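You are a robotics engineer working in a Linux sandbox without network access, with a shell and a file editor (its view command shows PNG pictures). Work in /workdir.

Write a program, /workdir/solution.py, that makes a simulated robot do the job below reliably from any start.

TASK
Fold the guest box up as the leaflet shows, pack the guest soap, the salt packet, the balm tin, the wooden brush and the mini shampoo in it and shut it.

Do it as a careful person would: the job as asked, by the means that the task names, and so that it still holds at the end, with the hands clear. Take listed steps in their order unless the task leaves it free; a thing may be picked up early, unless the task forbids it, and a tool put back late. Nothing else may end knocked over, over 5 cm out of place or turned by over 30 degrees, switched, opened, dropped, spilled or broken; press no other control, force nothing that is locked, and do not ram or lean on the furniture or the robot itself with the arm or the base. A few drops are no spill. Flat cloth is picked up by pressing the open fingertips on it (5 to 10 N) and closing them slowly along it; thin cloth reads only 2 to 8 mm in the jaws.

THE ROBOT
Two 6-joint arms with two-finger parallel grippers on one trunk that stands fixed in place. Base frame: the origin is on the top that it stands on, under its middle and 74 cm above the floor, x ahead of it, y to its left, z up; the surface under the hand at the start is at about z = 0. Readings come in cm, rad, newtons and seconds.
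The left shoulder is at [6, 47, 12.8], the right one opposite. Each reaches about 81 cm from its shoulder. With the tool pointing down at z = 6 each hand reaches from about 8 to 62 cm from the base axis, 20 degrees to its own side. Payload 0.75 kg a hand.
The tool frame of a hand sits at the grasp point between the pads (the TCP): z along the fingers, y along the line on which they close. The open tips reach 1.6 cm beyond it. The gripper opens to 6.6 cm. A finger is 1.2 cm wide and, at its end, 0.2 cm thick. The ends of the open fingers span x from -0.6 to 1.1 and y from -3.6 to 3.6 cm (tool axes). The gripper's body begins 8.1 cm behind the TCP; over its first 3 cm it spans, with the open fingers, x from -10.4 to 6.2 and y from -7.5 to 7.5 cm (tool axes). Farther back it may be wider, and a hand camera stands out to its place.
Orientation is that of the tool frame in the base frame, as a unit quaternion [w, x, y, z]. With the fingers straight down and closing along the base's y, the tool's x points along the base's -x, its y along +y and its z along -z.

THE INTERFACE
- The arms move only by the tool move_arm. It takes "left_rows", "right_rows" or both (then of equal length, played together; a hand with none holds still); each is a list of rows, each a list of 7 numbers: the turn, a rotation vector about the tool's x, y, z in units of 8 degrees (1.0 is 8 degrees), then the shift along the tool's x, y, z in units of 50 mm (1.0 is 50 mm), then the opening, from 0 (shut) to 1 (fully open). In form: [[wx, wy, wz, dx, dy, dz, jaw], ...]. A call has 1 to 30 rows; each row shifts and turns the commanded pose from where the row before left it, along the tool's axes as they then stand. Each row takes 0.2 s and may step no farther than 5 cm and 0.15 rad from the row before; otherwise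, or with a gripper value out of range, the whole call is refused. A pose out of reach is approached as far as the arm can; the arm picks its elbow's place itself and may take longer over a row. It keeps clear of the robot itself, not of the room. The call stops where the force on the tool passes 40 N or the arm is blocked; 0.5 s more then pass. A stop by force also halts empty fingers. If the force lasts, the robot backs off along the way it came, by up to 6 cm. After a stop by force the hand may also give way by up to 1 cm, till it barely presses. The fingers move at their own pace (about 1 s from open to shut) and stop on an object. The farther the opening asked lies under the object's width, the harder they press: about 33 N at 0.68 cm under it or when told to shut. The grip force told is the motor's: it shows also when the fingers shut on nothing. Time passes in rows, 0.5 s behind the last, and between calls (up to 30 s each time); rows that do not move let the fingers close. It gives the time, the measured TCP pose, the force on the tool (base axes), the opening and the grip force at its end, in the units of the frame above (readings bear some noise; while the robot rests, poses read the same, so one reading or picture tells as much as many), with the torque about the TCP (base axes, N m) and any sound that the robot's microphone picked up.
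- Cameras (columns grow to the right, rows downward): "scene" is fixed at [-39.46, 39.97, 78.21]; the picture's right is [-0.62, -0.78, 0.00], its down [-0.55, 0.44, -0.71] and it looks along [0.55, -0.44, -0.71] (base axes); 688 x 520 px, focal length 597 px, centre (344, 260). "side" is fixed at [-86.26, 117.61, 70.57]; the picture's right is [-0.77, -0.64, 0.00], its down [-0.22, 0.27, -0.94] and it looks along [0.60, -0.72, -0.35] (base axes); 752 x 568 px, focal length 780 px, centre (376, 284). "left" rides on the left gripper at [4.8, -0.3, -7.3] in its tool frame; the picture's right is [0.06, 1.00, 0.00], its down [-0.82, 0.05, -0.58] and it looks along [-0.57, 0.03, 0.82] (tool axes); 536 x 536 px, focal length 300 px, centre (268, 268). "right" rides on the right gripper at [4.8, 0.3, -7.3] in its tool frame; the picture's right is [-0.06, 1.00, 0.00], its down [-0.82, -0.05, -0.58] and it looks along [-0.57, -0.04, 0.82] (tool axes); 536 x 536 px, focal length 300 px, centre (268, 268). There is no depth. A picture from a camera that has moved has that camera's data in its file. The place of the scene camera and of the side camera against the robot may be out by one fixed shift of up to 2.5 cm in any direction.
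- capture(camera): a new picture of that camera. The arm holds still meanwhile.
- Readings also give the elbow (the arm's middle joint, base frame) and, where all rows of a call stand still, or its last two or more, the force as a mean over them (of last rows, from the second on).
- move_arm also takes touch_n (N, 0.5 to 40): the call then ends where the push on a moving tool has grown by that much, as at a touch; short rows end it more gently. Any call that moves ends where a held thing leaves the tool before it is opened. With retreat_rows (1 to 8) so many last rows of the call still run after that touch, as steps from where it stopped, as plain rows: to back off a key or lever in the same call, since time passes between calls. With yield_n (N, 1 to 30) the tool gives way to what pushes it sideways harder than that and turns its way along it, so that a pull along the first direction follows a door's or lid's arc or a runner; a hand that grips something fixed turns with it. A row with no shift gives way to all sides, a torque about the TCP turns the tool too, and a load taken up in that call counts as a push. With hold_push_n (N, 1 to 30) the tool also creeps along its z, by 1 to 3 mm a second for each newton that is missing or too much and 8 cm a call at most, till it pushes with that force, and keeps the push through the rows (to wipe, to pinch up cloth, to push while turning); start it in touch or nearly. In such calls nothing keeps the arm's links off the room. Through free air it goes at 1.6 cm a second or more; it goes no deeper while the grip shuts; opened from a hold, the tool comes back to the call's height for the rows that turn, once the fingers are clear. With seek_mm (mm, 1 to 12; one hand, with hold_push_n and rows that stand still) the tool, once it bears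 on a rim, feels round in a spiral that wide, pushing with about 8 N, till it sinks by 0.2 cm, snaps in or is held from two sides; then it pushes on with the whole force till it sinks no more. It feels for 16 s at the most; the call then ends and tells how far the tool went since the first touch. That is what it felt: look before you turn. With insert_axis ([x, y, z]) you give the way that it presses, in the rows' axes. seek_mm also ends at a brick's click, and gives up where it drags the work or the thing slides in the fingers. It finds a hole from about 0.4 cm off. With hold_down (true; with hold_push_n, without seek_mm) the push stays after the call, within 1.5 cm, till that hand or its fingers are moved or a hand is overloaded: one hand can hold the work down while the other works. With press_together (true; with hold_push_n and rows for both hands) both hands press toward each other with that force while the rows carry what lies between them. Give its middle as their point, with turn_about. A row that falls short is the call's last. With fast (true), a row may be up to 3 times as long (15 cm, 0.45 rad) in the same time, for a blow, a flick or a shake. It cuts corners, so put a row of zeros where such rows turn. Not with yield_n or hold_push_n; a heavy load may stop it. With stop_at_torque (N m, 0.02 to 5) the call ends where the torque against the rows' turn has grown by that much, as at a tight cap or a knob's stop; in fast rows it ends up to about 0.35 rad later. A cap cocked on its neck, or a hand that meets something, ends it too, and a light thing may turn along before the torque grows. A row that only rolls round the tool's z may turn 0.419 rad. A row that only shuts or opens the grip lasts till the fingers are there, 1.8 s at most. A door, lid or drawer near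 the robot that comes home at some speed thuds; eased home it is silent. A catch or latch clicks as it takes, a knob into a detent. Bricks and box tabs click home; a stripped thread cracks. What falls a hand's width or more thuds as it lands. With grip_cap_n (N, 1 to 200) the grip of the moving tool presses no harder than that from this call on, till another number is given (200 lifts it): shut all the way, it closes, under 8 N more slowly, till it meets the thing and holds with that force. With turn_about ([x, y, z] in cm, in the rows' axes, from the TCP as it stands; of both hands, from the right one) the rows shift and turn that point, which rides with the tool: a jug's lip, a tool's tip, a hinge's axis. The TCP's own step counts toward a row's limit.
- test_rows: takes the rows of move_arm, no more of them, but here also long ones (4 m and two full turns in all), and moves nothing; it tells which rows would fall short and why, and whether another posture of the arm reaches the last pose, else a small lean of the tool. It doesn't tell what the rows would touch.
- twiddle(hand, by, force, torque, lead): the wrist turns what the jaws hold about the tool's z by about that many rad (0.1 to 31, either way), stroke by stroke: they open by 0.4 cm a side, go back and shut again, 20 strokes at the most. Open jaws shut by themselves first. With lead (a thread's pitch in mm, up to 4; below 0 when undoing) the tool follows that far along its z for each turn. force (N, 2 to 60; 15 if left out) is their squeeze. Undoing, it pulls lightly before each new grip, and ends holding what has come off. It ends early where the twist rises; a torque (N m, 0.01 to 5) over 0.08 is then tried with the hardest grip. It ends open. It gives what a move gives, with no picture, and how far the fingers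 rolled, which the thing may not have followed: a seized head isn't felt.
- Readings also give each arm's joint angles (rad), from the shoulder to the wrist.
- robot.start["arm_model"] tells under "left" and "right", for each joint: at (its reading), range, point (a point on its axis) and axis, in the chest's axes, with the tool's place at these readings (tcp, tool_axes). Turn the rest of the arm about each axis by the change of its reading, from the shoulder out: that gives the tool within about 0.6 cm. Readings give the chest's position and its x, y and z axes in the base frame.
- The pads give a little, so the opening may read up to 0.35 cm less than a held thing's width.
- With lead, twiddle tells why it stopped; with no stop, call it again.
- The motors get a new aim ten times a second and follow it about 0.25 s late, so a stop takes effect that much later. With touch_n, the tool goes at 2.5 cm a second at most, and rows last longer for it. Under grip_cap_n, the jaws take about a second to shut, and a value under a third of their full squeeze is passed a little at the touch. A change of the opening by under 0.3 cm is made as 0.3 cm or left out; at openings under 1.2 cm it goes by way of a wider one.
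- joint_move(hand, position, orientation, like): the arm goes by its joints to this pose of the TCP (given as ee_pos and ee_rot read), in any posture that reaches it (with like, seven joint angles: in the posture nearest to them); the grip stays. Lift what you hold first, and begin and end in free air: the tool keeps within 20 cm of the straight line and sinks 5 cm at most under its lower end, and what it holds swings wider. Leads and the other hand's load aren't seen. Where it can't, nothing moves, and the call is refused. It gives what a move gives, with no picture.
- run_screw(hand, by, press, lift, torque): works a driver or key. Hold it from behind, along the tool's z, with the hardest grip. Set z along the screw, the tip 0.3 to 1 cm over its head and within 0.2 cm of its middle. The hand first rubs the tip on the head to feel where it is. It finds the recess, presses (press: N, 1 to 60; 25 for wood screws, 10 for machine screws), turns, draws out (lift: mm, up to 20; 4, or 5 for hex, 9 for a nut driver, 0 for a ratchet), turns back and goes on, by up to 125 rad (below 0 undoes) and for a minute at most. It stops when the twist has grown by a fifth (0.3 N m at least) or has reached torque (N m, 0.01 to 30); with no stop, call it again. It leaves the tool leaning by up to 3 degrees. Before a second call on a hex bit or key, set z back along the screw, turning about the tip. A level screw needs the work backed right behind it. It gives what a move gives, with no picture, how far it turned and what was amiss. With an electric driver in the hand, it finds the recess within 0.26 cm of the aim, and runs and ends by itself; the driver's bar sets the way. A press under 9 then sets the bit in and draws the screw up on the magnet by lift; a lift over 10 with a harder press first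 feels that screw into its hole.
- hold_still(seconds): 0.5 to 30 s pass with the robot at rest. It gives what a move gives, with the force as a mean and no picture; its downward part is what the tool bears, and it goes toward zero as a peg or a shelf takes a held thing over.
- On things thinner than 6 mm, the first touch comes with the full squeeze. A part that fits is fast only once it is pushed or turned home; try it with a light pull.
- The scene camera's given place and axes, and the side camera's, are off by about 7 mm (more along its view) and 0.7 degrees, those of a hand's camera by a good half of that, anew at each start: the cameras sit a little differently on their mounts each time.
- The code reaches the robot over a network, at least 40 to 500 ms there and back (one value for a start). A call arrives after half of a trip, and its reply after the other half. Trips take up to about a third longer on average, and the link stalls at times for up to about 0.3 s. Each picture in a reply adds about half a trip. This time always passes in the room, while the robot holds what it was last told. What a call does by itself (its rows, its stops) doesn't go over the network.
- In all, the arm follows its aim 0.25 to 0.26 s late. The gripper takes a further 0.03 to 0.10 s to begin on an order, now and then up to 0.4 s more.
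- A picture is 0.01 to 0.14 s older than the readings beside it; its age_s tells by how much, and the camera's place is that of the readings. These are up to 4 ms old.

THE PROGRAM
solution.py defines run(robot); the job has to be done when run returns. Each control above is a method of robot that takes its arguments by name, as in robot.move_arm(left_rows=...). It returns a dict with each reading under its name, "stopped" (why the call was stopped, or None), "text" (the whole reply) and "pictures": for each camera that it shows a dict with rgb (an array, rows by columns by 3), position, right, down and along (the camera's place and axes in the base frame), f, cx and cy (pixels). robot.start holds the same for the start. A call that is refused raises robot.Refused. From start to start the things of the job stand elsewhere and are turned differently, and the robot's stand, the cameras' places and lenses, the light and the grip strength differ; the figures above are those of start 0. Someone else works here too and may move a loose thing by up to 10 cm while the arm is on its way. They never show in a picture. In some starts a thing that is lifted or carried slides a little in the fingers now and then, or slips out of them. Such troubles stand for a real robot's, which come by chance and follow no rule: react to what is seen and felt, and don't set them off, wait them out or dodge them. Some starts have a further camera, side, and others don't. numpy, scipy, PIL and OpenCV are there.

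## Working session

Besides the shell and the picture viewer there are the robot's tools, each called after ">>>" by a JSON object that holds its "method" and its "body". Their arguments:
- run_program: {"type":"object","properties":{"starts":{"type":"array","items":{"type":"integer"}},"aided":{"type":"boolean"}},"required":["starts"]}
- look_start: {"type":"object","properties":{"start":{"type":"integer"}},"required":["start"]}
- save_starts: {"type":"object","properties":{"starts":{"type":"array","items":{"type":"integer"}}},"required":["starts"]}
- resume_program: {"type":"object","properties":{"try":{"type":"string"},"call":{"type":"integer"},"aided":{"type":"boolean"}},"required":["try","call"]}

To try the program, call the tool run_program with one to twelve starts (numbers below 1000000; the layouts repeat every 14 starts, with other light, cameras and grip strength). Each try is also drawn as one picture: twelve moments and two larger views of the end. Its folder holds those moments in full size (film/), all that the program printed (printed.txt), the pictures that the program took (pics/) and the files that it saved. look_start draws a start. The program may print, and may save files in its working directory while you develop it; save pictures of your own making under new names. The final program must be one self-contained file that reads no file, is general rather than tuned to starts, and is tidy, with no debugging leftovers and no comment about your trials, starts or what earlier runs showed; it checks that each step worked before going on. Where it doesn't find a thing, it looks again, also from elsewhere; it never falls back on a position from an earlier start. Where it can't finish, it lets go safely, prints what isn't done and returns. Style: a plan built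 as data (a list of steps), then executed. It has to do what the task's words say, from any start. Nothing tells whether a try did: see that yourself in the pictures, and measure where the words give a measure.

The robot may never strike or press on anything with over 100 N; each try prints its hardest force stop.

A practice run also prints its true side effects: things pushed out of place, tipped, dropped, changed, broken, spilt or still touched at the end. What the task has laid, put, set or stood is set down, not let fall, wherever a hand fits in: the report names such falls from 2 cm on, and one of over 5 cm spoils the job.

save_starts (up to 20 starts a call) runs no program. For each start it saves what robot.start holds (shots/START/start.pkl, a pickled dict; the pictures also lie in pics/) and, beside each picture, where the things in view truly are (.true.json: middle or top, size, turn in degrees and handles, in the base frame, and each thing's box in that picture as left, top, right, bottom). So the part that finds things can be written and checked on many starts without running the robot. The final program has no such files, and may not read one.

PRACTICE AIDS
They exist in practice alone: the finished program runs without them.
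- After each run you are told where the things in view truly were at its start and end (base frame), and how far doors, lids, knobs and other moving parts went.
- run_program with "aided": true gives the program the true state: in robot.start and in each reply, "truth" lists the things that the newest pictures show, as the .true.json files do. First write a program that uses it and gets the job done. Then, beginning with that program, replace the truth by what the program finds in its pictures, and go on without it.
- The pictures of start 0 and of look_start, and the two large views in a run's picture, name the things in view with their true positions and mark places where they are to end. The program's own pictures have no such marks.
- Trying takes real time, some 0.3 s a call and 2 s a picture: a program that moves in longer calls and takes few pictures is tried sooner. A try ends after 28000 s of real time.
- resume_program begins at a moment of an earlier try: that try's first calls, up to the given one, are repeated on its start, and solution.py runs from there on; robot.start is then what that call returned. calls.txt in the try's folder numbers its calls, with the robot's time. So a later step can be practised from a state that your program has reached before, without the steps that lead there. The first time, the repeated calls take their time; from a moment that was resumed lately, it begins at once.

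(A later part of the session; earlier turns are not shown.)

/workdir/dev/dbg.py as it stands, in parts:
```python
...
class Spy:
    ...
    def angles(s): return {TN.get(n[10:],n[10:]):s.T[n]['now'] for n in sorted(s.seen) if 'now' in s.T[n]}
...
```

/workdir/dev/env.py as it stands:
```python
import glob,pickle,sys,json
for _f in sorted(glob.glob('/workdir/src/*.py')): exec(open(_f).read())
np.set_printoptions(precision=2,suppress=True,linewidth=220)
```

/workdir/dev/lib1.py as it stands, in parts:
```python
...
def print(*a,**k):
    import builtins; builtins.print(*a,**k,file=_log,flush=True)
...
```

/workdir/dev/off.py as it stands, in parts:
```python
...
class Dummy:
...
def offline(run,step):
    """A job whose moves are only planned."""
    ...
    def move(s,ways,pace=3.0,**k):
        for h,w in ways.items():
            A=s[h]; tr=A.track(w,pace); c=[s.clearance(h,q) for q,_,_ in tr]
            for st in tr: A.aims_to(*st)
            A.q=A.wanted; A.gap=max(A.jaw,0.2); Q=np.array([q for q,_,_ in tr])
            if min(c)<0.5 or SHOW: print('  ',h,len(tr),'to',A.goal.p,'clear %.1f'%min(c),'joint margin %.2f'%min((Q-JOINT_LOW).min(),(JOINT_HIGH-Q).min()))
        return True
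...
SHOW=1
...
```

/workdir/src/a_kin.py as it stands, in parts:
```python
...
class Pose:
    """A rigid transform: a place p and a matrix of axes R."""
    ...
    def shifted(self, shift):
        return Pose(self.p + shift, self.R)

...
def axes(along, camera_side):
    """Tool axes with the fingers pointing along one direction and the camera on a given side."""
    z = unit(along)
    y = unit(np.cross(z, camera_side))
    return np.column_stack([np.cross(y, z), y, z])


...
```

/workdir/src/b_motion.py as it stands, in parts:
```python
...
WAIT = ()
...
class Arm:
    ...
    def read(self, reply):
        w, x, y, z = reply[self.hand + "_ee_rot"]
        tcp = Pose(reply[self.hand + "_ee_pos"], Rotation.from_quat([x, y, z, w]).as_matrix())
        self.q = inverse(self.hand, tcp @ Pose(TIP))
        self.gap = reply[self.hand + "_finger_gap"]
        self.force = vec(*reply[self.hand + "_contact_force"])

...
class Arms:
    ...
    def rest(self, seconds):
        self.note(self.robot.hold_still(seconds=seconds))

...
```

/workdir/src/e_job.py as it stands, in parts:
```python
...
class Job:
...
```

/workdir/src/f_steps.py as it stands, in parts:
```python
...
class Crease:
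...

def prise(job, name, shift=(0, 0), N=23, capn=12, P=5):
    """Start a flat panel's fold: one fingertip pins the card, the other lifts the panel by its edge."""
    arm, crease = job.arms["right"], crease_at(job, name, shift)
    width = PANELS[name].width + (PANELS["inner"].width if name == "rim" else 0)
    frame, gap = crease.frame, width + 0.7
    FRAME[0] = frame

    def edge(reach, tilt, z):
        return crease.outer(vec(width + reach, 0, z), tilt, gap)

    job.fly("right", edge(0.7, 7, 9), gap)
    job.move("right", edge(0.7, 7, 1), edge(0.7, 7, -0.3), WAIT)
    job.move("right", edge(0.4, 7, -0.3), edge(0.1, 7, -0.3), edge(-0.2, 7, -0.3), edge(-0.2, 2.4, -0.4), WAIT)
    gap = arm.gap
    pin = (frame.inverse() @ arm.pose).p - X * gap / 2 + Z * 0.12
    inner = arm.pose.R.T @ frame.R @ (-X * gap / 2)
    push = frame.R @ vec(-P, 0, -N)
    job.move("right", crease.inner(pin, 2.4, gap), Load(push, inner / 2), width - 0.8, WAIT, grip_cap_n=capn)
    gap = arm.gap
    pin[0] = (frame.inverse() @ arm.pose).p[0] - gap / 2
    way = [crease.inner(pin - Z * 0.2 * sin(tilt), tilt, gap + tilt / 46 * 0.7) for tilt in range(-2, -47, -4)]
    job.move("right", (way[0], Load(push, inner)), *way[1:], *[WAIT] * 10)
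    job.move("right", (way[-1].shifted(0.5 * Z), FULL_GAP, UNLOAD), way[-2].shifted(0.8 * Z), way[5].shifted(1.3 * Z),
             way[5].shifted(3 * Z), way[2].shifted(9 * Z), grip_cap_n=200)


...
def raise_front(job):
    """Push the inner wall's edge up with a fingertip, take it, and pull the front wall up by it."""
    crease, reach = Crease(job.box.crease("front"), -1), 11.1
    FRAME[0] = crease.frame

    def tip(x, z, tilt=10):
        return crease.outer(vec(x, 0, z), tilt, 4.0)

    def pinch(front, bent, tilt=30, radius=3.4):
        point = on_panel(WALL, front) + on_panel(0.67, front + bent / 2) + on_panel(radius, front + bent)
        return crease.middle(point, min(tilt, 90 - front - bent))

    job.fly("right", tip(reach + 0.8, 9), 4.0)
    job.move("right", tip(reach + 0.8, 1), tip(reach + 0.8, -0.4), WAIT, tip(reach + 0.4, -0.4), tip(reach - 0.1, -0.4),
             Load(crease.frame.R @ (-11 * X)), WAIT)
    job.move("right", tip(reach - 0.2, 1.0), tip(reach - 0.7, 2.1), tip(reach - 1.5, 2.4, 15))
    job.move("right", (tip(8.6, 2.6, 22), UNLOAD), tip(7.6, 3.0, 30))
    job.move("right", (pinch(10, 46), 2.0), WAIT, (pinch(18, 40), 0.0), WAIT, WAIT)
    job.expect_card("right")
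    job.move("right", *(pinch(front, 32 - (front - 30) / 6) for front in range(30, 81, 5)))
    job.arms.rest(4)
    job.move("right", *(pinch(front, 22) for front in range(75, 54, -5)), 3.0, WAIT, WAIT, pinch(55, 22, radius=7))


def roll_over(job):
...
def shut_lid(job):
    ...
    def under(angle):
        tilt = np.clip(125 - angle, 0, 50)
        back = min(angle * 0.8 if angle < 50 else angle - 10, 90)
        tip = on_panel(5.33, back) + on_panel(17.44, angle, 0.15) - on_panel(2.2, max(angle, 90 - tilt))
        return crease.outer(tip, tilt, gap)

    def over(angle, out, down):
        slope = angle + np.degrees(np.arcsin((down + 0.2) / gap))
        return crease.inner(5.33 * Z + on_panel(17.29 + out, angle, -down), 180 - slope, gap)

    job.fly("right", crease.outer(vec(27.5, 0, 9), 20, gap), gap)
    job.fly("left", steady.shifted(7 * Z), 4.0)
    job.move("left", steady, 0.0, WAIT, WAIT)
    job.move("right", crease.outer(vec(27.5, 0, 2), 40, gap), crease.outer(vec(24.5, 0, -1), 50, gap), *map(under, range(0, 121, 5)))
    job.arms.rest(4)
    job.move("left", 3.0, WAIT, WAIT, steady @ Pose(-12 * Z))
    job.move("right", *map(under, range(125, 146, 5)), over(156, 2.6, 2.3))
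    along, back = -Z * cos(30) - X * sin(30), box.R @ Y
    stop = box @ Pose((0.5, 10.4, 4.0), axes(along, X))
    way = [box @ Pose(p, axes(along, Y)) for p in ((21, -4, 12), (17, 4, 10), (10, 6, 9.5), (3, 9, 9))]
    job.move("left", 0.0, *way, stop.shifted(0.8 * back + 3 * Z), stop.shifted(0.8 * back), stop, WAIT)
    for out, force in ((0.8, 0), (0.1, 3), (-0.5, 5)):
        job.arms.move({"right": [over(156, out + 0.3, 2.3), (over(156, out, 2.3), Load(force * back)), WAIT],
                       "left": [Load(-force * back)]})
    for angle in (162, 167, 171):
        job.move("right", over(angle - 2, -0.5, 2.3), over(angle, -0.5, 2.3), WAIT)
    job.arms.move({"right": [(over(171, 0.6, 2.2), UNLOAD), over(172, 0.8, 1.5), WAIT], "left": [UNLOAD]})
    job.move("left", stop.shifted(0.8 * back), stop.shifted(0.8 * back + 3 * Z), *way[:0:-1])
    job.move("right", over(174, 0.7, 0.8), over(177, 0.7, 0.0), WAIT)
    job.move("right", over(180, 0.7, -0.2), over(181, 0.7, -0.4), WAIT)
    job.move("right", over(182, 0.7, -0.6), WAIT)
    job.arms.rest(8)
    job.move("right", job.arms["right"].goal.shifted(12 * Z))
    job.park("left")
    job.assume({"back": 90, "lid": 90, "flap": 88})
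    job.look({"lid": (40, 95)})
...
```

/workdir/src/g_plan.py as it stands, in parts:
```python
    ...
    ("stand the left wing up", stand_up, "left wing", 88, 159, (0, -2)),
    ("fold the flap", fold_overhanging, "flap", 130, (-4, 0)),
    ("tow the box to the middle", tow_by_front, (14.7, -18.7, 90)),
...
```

```bash
/workdir/dev/lg 1
```

```text
runs/089_start2/
25 #246 766s tow the box to the left: d 0.02 0.08 0.16  | 12.6 -15.0 90.9 FW=90 IW=90 LBE=90 LFE=90 LS=89 RBE=90 RFE=90 RS=89 WT=89
26 #254 798s fold the left wing: d 0.07 -0.16 0.79 LW+2 | 12.8 -15.0 90.3 LW=69 RW=90
   stand 159 d -0.02 0.05 0.05 LW-2 | 12.8 -14.3 89.3 LW=93
27 #262 825s stand the left wing up: d -0.02 0.05 0.05 LW-2 | 12.8 -14.3 89.3 
28 #270 855s fold the flap: d 0.09 0.13 0.30 LW-2 | 12.9 -14.7 88.8 LF=68
29 #276 875s tow the box to the middle: d 0.01 0.07 -0.04 WT+2 | 14.6 -18.2 90.0 
  #277 r at -0.9 33.9 10.3 err 0.1 0.3 0.0 F 2 0 2 gap 6.55 0 | 14.6 -18.2 90.1 
  #278 l at 3.1 -8.9 10.0 err 0.1 -0.1 -0.2 F 5 2 0 gap 4.0 0 | 14.6 -18.2 90.0 
  #279 l at 3.0 -8.8 2.8 err 0.0 -0.0 -0.4 F 0 -1 7 gap 0.85 30 | 14.5 -18.2 89.7 IW=92
  #281 r at -1.1 -1.2 19.1 err -0.1 0.4 0.1 F -2 2 -2 gap 6.57 1 | 14.6 -18.2 90.1 tilt 1 L=27
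  #283 l at 10.7 -8.9 11.8 err -0.0 -0.1 -0.6 F -4 -1 0 gap 3.06 0 | 17.3 -17.8 94.4 L=20 WT=87
   !! #284 ['stopped in row 6 (right hand): the force on the tool passed its limit at 62 N (the readings are from after the stop); the commanded pose is now the measured one']
  #284 r at -0.9 -5.3 16.2 err 0.0 0.0 0.0 F 0 0 6 gap 6.6 2 | 19.3 -17.7 95.6 L=30 LF=66
FAIL 30 shut the lid #284 the right arm was stopped | 19.3 -17.7 95.6 
```

```bash
cd /workdir && python3 - <<'E'
p='/workdir/src/f_steps.py'; s=open(p).read()
s=s.replace("tilt = np.clip(125 - angle, 0, 50)","tilt = min(157 - angle, 50)")
s=s.replace('''    job.arms.rest(4)
    job.move("left", 3.0, WAIT, WAIT, steady @ Pose(-12 * Z))
    job.move("right", *map(under, range(125, 146, 5)), over(156, 2.6, 2.3))
''','''    touch = 0.15 + 2.3 / np.tan(np.radians(job.box.angles["flap"]))
    job.move("right", over(122, 3, 2.3), over(122, touch - 0.4, 2.3), pace=1.0)
    job.arms.rest(4)
    job.move("left", 3.0, WAIT, WAIT, steady @ Pose(-12 * Z))
    job.move("right", *(over(angle, touch - (156 - angle) / 80, 2.3) for angle in range(124, 157, 4)))
''')
open(p,'w').write(s)
E
sed -i 's/"flap", 130/"flap", 135/' src/g_plan.py
python3 - <<'E'
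exec(open('/workdir/dev/off.py').read())
job=offline('089_start2',30); Job.look=lambda *a:0; SHOW=0
shut_lid(job)
E
dev/mk 089_start2 30 --loud 30
```

```text
   right 9 to [ 19.74 -19.38  10.74] clear 0.4 joint margin 0.76
   left 42 to [  4.1  -17.74   4.  ] clear 0.0 joint margin 0.42
resume 089_start2 call 276
```

>>> {"method": "resume_program", "body": {"try": "089_start2", "call": 276, "aided": true}}

```text
start 2: the program ran to its end; ended at 920 s after 13 calls; force stops 0; side effects: guest box lid is still touched; guest box flap is still touched; picture: runs/090_start2/film.png
truly, at the start (base frame, cm): guest box middle [10.4, -22.3, 0.2], turned 37.0 degrees; guest soap middle [36.4, -51.0, 1.1], turned 17.0 degrees; guest box inside top [10.3, -22.1, 0.3], turned 37.0 degrees; salt packet middle [29.4, 37.9, 1.1], turned -19.0 degrees; balm tin middle [21.6, -50.4, 1.0], turned 171.0 degrees; wooden brush middle [8.1, 33.4, 1.1], turned -156.0 degrees; mini shampoo middle [7.3, 18.3, 1.1], turned -63.0 degrees; guest box leaflet middle [40.2, 0.5, 13.3], turned -94.0 degrees; guest box right back ear middle [13.2, -5.5, 0.2], turned to 0.0 degrees (shut 90.0, open 0.0); guest box right side middle [20.2, -14.9, 0.2], turned to 0.0 degrees (shut 90.0, open 0.0); guest box inner wall middle [21.1, -36.5, 0.2], turned to -0.0 degrees (shut 90.0, open 0.0); guest box wall top middle [19.3, -34.1, 0.2], turned to -0.0 degrees (shut 90.0, open 0.0); guest box right lid wing middle [5.3, 3.3, 0.2], turned to 0.0 degrees (shut 90.0, open 0.0); guest box right front ear middle [27.3, -24.3, 0.2], turned to -0.0 degrees (shut 90.0, open 0.0); guest box front wall middle [17.5, -31.7, 0.2], turned to -0.0 degrees (shut 90.0, open 0.0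); guest box back wall middle [3.3, -12.8, 0.2], turned to -0.0 degrees (shut 90.0, open 0.0)
truly, at the end (base frame, cm): guest box middle [15.0, -18.8, 0.2], turned 91.0 degrees; guest soap middle [36.4, -51.0, 1.1], turned 17.0 degrees; salt packet middle [29.4, 37.9, 1.1], turned -19.0 degrees; balm tin middle [21.6, -50.4, 1.0], turned 171.0 degrees; wooden brush middle [8.1, 33.4, 1.1], turned -156.0 degrees; mini shampoo middle [12.3, 22.3, 1.1], turned -16.0 degrees; guest box lid flap middle [23.2, -18.6, 11.0], turned to 70.3 degrees (shut 90.0, open 0.0); guest box right back ear middle [6.1, -12.2, 2.8], turned to 90.0 degrees (shut 90.0, open 0.0); guest box back wall middle [5.9, -18.9, 2.8], turned to 90.5 degrees (shut 90.0, open 0.0); guest box lid middle [13.8, -18.8, 9.0], turned to 65.2 degrees (shut 90.0, open 0.0); guest box wall top middle [23.9, -18.6, 5.5], turned to 87.2 degrees (shut 90.0, open 0.0); guest box inner wall middle [23.5, -18.6, 2.9], turned to 92.0 degrees (shut 90.0, open 0.0); guest box front wall middle [24.2, -18.6, 2.8], turned to 89.5 degrees (shut 90.0, open 0.0); guest box right lid wing middle [14.8, -9.6, 7.3], turned to 90.1 degrees (shut 90.0, open 0.0); guest box left lid wing middle [15.2, -27.8, 7.3], turned to 92.9 degrees (shut 90.0, open 0.0); guest box left back ear middle [6.3, -25.7, 2.8], turned to 90.0 degrees (shut 90.0, open 0.0)
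truly, parts that move: guest box right back ear turns from 90 (shut) to 0 (open) degrees: 0 at the start, 0 to 90.1 on the way, 90 at the end; guest box right side turns from 90 (shut) to 0 (open) degrees: 0 at the start, 0 to 89.3 on the way, 89.3 at the end; guest box inner wall turns from 90 (shut) to 0 (open) degrees: -0 at the start, -0 to 92.5 on the way, 92 at the end; guest box wall top turns from 90 (shut) to 0 (open) degrees: -0 at the start, -0 to 90.3 on the way, 87.2 at the end; guest box right lid wing turns from 90 (shut) to 0 (open) degrees: 0 at the start, 0 to 90.1 on the way, 90.1 at the end; guest box right front ear turns from 90 (shut) to 0 (open) degrees: -0 at the start, -0 to -0 on the way, -0 at the end; guest box front wall turns from 90 (shut) to 0 (open) degrees: -0 at the start, -0 to 89.9 on the way, 89.5 at the end; guest box back wall turns from 90 (shut) to 0 (open) degrees: -0 at the start, -0.9 to 90.5 on the way, 90.5 at the end
```

```bash
/workdir/dev/lg 1
```

```text
runs/090_start2/
  #279 r at -1.1 33.8 10.3 err -0.1 0.2 0.1 F -0 1 1 gap 6.55 0 | 14.6 -18.2 90.1 LBE=90 LW=93 LS=89 LF=68 RBE=90 RW=90 RS=89
  #280 l at 3.1 -9.0 10.0 err 0.1 -0.1 -0.2 F 4 2 -0 gap 4.0 0 | 14.6 -18.2 89.9 FW=90 IW=91 WT=88
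  #281 l at 3.0 -8.9 2.7 err -0.0 -0.1 -0.5 F 1 -0 7 gap 0.85 30 | 14.6 -18.2 89.7 IW=92
  #283 r at -1.0 -0.6 20.8 err -0.0 0.3 0.1 F 3 2 2 gap 6.57 0 | 14.6 -18.2 90.3 tilt 1 L=27
  #284 r at -1.1 0.5 17.6 err -0.1 0.1 0.1 F 0 -0 4 gap 6.57 0 | 14.6 -18.2 90.3 L=30 LF=81
  #286 l at 10.6 -8.8 12.0 err -0.1 0.0 -0.4 F -4 -2 -1 gap 3.06 0 | 14.6 -18.3 90.3 BW=90 LF=84
  #287 r at -1.0 -5.3 10.8 err -0.0 -0.1 0.1 F -4 2 -0 gap 6.57 1 | 14.9 -18.3 90.3 L=64 LF=75
   !! #289 ['stopped in row 5 (left hand): the arm was blocked (hand on the other arm); the commanded pose is now the measured one']
  #289 l at 2.2 8.8 7.1 err 0.0 0.0 0.0 F 1 1 0 gap 0.0 21 | 15.0 -18.8 90.9 LF=70
FAIL 30 shut the lid #289 the left arm was stopped | 15.0 -18.8 90.9 
```

```bash
cd /workdir && ls runs/090_start2/film; python3 -c "
from PIL import Image
im=Image.open('runs/090_start2/film.png'); print(im.size); w,h=im.size; im.crop((0,int(h*0.55),w,h)).save('tmp/m.png')"
```

```text
00_747s.png
01_747s.png
02_790s.png
03_790s.png
04_790s.png
05_833s.png
06_833s.png
07_875s.png
08_875s.png
09_875s.png
10_920s.png
11_920s.png
(1280, 1000)
```

View /workdir/tmp/m.png

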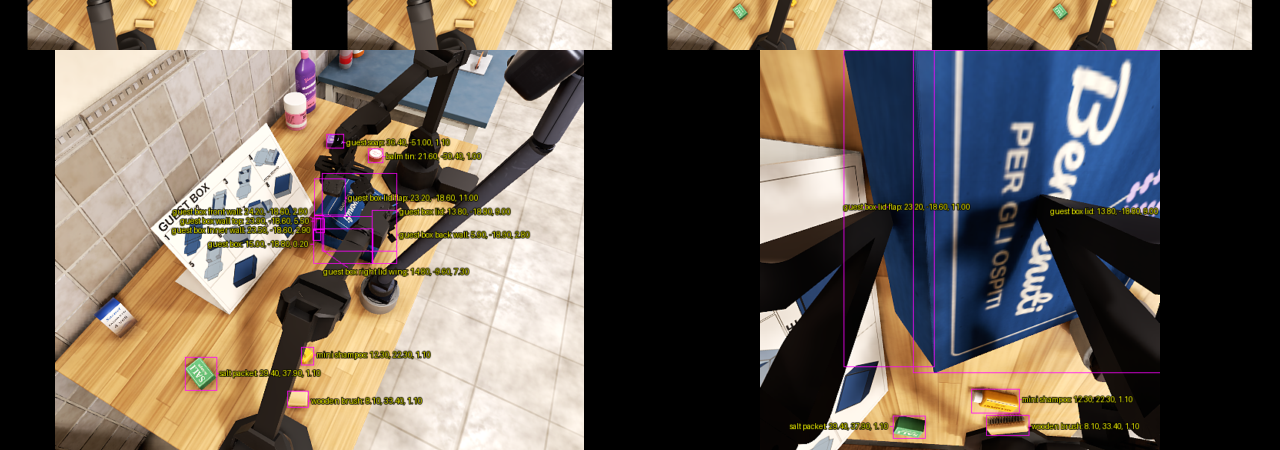

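```bash
cd /workdir && python3 - <<'E'
p='/workdir/src/f_steps.py'; s=open(p).read()
s=s.replace('''Pose((0.5, 10.4, 4.0), axes(along, X))''','''Pose((-1, 10.6, 4.2), axes(along, Y))''')
s=s.replace('''((21, -4, 12), (17, 4, 10), (10, 6, 9.5), (3, 9, 9))]''','''((21, -4, 12), (17, 4, 10), (10, 6, 8.5), (6, 9.5, 7.5), (1, 11.6, 6))]''')
s=s.replace("*way, stop.shifted(0.8 * back + 3 * Z), stop","*way, stop").replace("stop.shifted(0.8 * back + 3 * Z), *way","*way")
open(p,'w').write(s)
E
python3 - <<'E'
exec(open('/workdir/dev/off.py').read())
job=offline('089_start2',30); Job.look=lambda *a:0; SHOW=1
shut_lid(job)
E
dev/mk 089_start2 30 --loud 30
```

```text
   right 23 to [-19.11 -19.03  10.26] clear 5.9 joint margin 0.23
   left 22 to [ 23.34 -15.41  10.2 ] clear 5.6 joint margin 0.27
   left 6 to [ 23.34 -15.41   3.2 ] clear 2.5 joint margin 0.35
   right 32 to [ 15.42 -19.34  20.71] clear 4.2 joint margin 0.26
   right 5 to [ 14.12 -19.33  17.56] clear 4.5 joint margin 0.68
   left 8 to [23.41 -7.7  12.39] clear 2.5 joint margin 0.35
   right 9 to [ 19.74 -19.38  10.74] clear 0.4 joint margin 0.76
   left 29 to [  3.89 -19.24   4.2 ] clear 0.1 joint margin 0.37
   right 3 to [ 19.55 -19.38  10.66] clear 1.8 joint margin 0.98
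   left 1 to [  3.89 -19.24   4.2 ] clear 1.8 joint margin 0.37
   right 3 to [ 18.91 -19.37  10.37] clear 1.5 joint margin 0.97
   left 1 to [  3.89 -19.24   4.2 ] clear 1.5 joint margin 0.37
   right 3 to [ 18.36 -19.37  10.13] clear 1.3 joint margin 0.97
   left 1 to [  3.89 -19.24   4.2 ] clear 1.3 joint margin 0.37
   right 3 to [ 18.78 -19.37   8.74] clear 1.5 joint margin 0.96
   right 3 to [ 19.01 -19.37   7.56] clear 1.5 joint margin 0.97
   right 3 to [ 19.12 -19.38   6.6 ] clear 1.7 joint margin 0.98
   right 3 to [ 20.24 -19.39   6.92] clear 1.7 joint margin 0.94
   left 1 to [  3.89 -19.24   4.2 ] clear 1.7 joint margin 0.37
   left 9 to [10.65 -1.3  10.  ] clear 0.1 joint margin 0.37
   right 3 to [ 20.05 -19.38   6.35] clear 6.4 joint margin 0.84
   right 3 to [ 20.08 -19.38   5.52] clear 6.4 joint margin 0.81
   right 2 to [ 20.09 -19.38   5.37] clear 6.5 joint margin 0.80
   right 5 to [ 20.09 -19.38  17.37] clear 7.7 joint margin 0.76
   left 17 to [18.   31.44 36.67] clear 3.9 joint margin 0.27
   right 10 to [ 18.24 -32.14  36.61] clear 12.1 joint margin 0.27
resume 089_start2 call 276
```

>>> {"method": "resume_program", "body": {"try": "089_start2", "call": 276, "aided": true}}

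```text
start 2: the program ran to its end; ended at 957 s after 30 calls; force stops 0; side effects: none; picture: runs/091_start2/film.png
truly, at the start (base frame, cm): guest box middle [10.4, -22.3, 0.2], turned 37.0 degrees; guest soap middle [36.4, -51.0, 1.1], turned 17.0 degrees; guest box inside top [10.3, -22.1, 0.3], turned 37.0 degrees; salt packet middle [29.4, 37.9, 1.1], turned -19.0 degrees; balm tin middle [21.6, -50.4, 1.0], turned 171.0 degrees; wooden brush middle [8.1, 33.4, 1.1], turned -156.0 degrees; mini shampoo middle [7.3, 18.3, 1.1], turned -63.0 degrees; guest box leaflet middle [40.2, 0.5, 13.3], turned -94.0 degrees; guest box right back ear middle [13.2, -5.5, 0.2], turned to 0.0 degrees (shut 90.0, open 0.0); guest box right side middle [20.2, -14.9, 0.2], turned to 0.0 degrees (shut 90.0, open 0.0); guest box inner wall middle [21.1, -36.5, 0.2], turned to -0.0 degrees (shut 90.0, open 0.0); guest box wall top middle [19.3, -34.1, 0.2], turned to -0.0 degrees (shut 90.0, open 0.0); guest box right lid wing middle [5.3, 3.3, 0.2], turned to 0.0 degrees (shut 90.0, open 0.0); guest box right front ear middle [27.3, -24.3, 0.2], turned to -0.0 degrees (shut 90.0, open 0.0); guest box front wall middle [17.5, -31.7, 0.2], turned to -0.0 degrees (shut 90.0, open 0.0); guest box back wall middle [3.3, -12.8, 0.2], turned to -0.0 degrees (shut 90.0, open 0.0)
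truly, at the end (base frame, cm): guest box middle [15.1, -18.3, 0.2], turned 90.0 degrees; guest soap middle [36.4, -51.0, 1.1], turned 17.0 degrees; guest box inside top [14.9, -18.3, 0.3], turned 90.0 degrees; salt packet middle [29.4, 37.9, 1.1], turned -19.0 degrees; balm tin middle [21.6, -50.4, 1.0], turned 171.0 degrees; wooden brush middle [8.1, 33.4, 1.1], turned -156.0 degrees; mini shampoo middle [12.3, 22.3, 1.1], turned -16.0 degrees; guest box left lid wing middle [14.7, -27.4, 3.2], turned to 92.9 degrees (shut 90.0, open 0.0); guest box left side middle [15.1, -27.9, 2.8], turned to 89.5 degrees (shut 90.0, open 0.0); guest box wall top middle [24.0, -18.3, 5.5], turned to 87.2 degrees (shut 90.0, open 0.0); guest box lid middle [14.4, -18.3, 5.2], turned to 93.7 degrees (shut 90.0, open 0.0); guest box left back ear middle [6.3, -25.0, 2.8], turned to 89.5 degrees (shut 90.0, open 0.0); guest box inner wall middle [23.6, -18.3, 2.9], turned to 92.0 degrees (shut 90.0, open 0.0); guest box lid flap middle [23.1, -18.3, 2.8], turned to 86.1 degrees (shut 90.0, open 0.0); guest box front wall middle [24.3, -18.3, 2.8], turned to 89.5 degrees (shut 90.0, open 0.0); guest box back wall middle [5.8, -18.3, 2.8], turned to 87.7 degrees (shut 90.0, open 0.0)
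truly, parts that move: guest box right back ear turns from 90 (shut) to 0 (open) degrees: 0 at the start, 0 to 90 on the way, 89.6 at the end; guest box right side turns from 90 (shut) to 0 (open) degrees: 0 at the start, 0 to 89.5 on the way, 89.5 at the end; guest box inner wall turns from 90 (shut) to 0 (open) degrees: -0 at the start, -0 to 92.4 on the way, 92 at the end; guest box wall top turns from 90 (shut) to 0 (open) degrees: -0 at the start, -0 to 88.1 on the way, 87.2 at the end; guest box right lid wing turns from 90 (shut) to 0 (open) degrees: 0 at the start, 0 to 90.1 on the way, 90.1 at the end; guest box right front ear turns from 90 (shut) to 0 (open) degrees: -0 at the start, -0 to -0 on the way, -0 at the end; guest box front wall turns from 90 (shut) to 0 (open) degrees: -0 at the start, -0 to 89.9 on the way, 89.5 at the end; guest box back wall turns from 90 (shut) to 0 (open) degrees: -0 at the start, -0.1 to 90.5 on the way, 87.7 at the end
```

```bash
/workdir/dev/lg 1 | tail -n +8
```

```text
  #287 r at -1.0 -5.3 10.8 err -0.0 -0.0 0.1 F -4 1 -0 gap 6.57 1 | 14.9 -18.2 90.3 L=64 LF=76
  #288 l at -1.2 10.6 4.6 err -0.2 0.0 0.4 F 0 0 0 gap 0.0 21 | 14.9 -18.2 90.3 LF=73
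  #289 r at -1.0 -5.1 10.5 err 0.0 -0.1 -0.1 F 2 -2 2 gap 6.57 0 | 14.6 -18.3 90.0 L=66
  #289 l at -1.2 10.7 4.5 err -0.2 0.1 0.3 F -4 1 2 gap 0.0 20 
  #290 r at -1.0 -4.5 10.3 err -0.0 -0.0 -0.1 F 2 -4 1 gap 6.58 1 | 14.5 -18.3 90.0 LF=88
  #290 l at -1.2 10.4 4.4 err -0.2 -0.2 0.2 F -5 3 2 gap 0.0 21 
  #291 r at -1.0 -3.7 9.9 err -0.0 0.1 -0.2 F 3 -4 1 gap 6.6 1 | 14.5 -18.3 90.3 LF=108
  #291 l at -1.1 10.3 4.4 err -0.1 -0.3 0.2 F -0 4 3 gap 0.0 21 
  #292 r at -0.9 -4.2 9.0 err 0.1 0.1 0.3 F -4 -1 -0 gap 6.59 2 | 14.6 -18.2 90.3 L=70 LF=106
  #293 r at -0.9 -4.4 7.8 err 0.1 0.1 0.2 F -2 -1 -0 gap 6.6 1 | 14.7 -18.2 90.0 L=76
  #294 r at -0.9 -4.5 6.9 err 0.1 0.1 0.3 F -3 -1 0 gap 6.6 2 | 14.7 -18.2 90.0 L=79 LF=108
  #295 r at -0.9 -5.9 7.0 err 0.1 -0.1 0.1 F 3 -2 1 gap 6.57 1 | 15.2 -18.2 90.0 BW=89 L=81 LF=95
  #295 l at -1.0 10.4 4.4 err -0.0 -0.2 0.2 F 0 -0 0 gap 0.0 21 
  #296 l at 16.7 4.1 10.0 err -0.3 0.1 -0.0 F -4 0 -1 gap 0.0 21 | 15.2 -18.2 89.9 
  #297 r at -0.9 -5.6 6.4 err 0.1 -0.0 0.1 F 3 -2 2 gap 6.55 0 | 15.2 -18.2 89.9 L=89 LF=90
  #298 r at -0.9 -5.5 5.8 err 0.1 0.1 0.3 F 1 -0 3 gap 6.57 0 | 15.2 -18.2 89.9 L=92 LF=88
  #299 r at -0.9 -5.6 5.5 err 0.1 0.0 0.2 F 1 -1 2 gap 6.55 0 | 15.2 -18.2 89.9 L=93 LF=87
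  #301 r at -1.1 -5.5 17.4 err -0.1 0.1 -0.0 F 0 0 -2 gap 6.55 0 | 15.1 -18.3 90.0 
  #302 l at 49.6 -3.5 36.4 err -0.2 -0.4 -0.3 F 1 0 -2 gap 0.0 21 | 15.1 -18.3 89.9 
  #303 r at 0.5 -0.4 16.1 err 0.0 -0.1 0.1 F -4 1 -0 gap 6.55 0 | 15.1 -18.3 90.1 BW=88
  #306 r at -13.8 -4.1 36.4 err -0.1 -0.2 -0.2 F 1 0 -1 gap 6.55 0 | 15.1 -18.3 89.9 
30 #306 957s shut the lid: d 0.05 0.16 0.10 BW+2 IW-2 LW-2 L-4 LF+2 WT+3 | 15.1 -18.3 89.9 
```

```bash
cd /workdir && sed -i 's/N=23, capn=12, P=5/N=28, capn=15, P=8/; s/frame, gap = crease.frame, width + 0.7/frame, gap = crease.frame, width + 1.1/' src/f_steps.py && git add -A src dev >/dev/null; git commit -qm "draft steps" ; dev/mk --loud 7,18,19,30
```

```text
bash: git: command not found
bash: git: command not found
```

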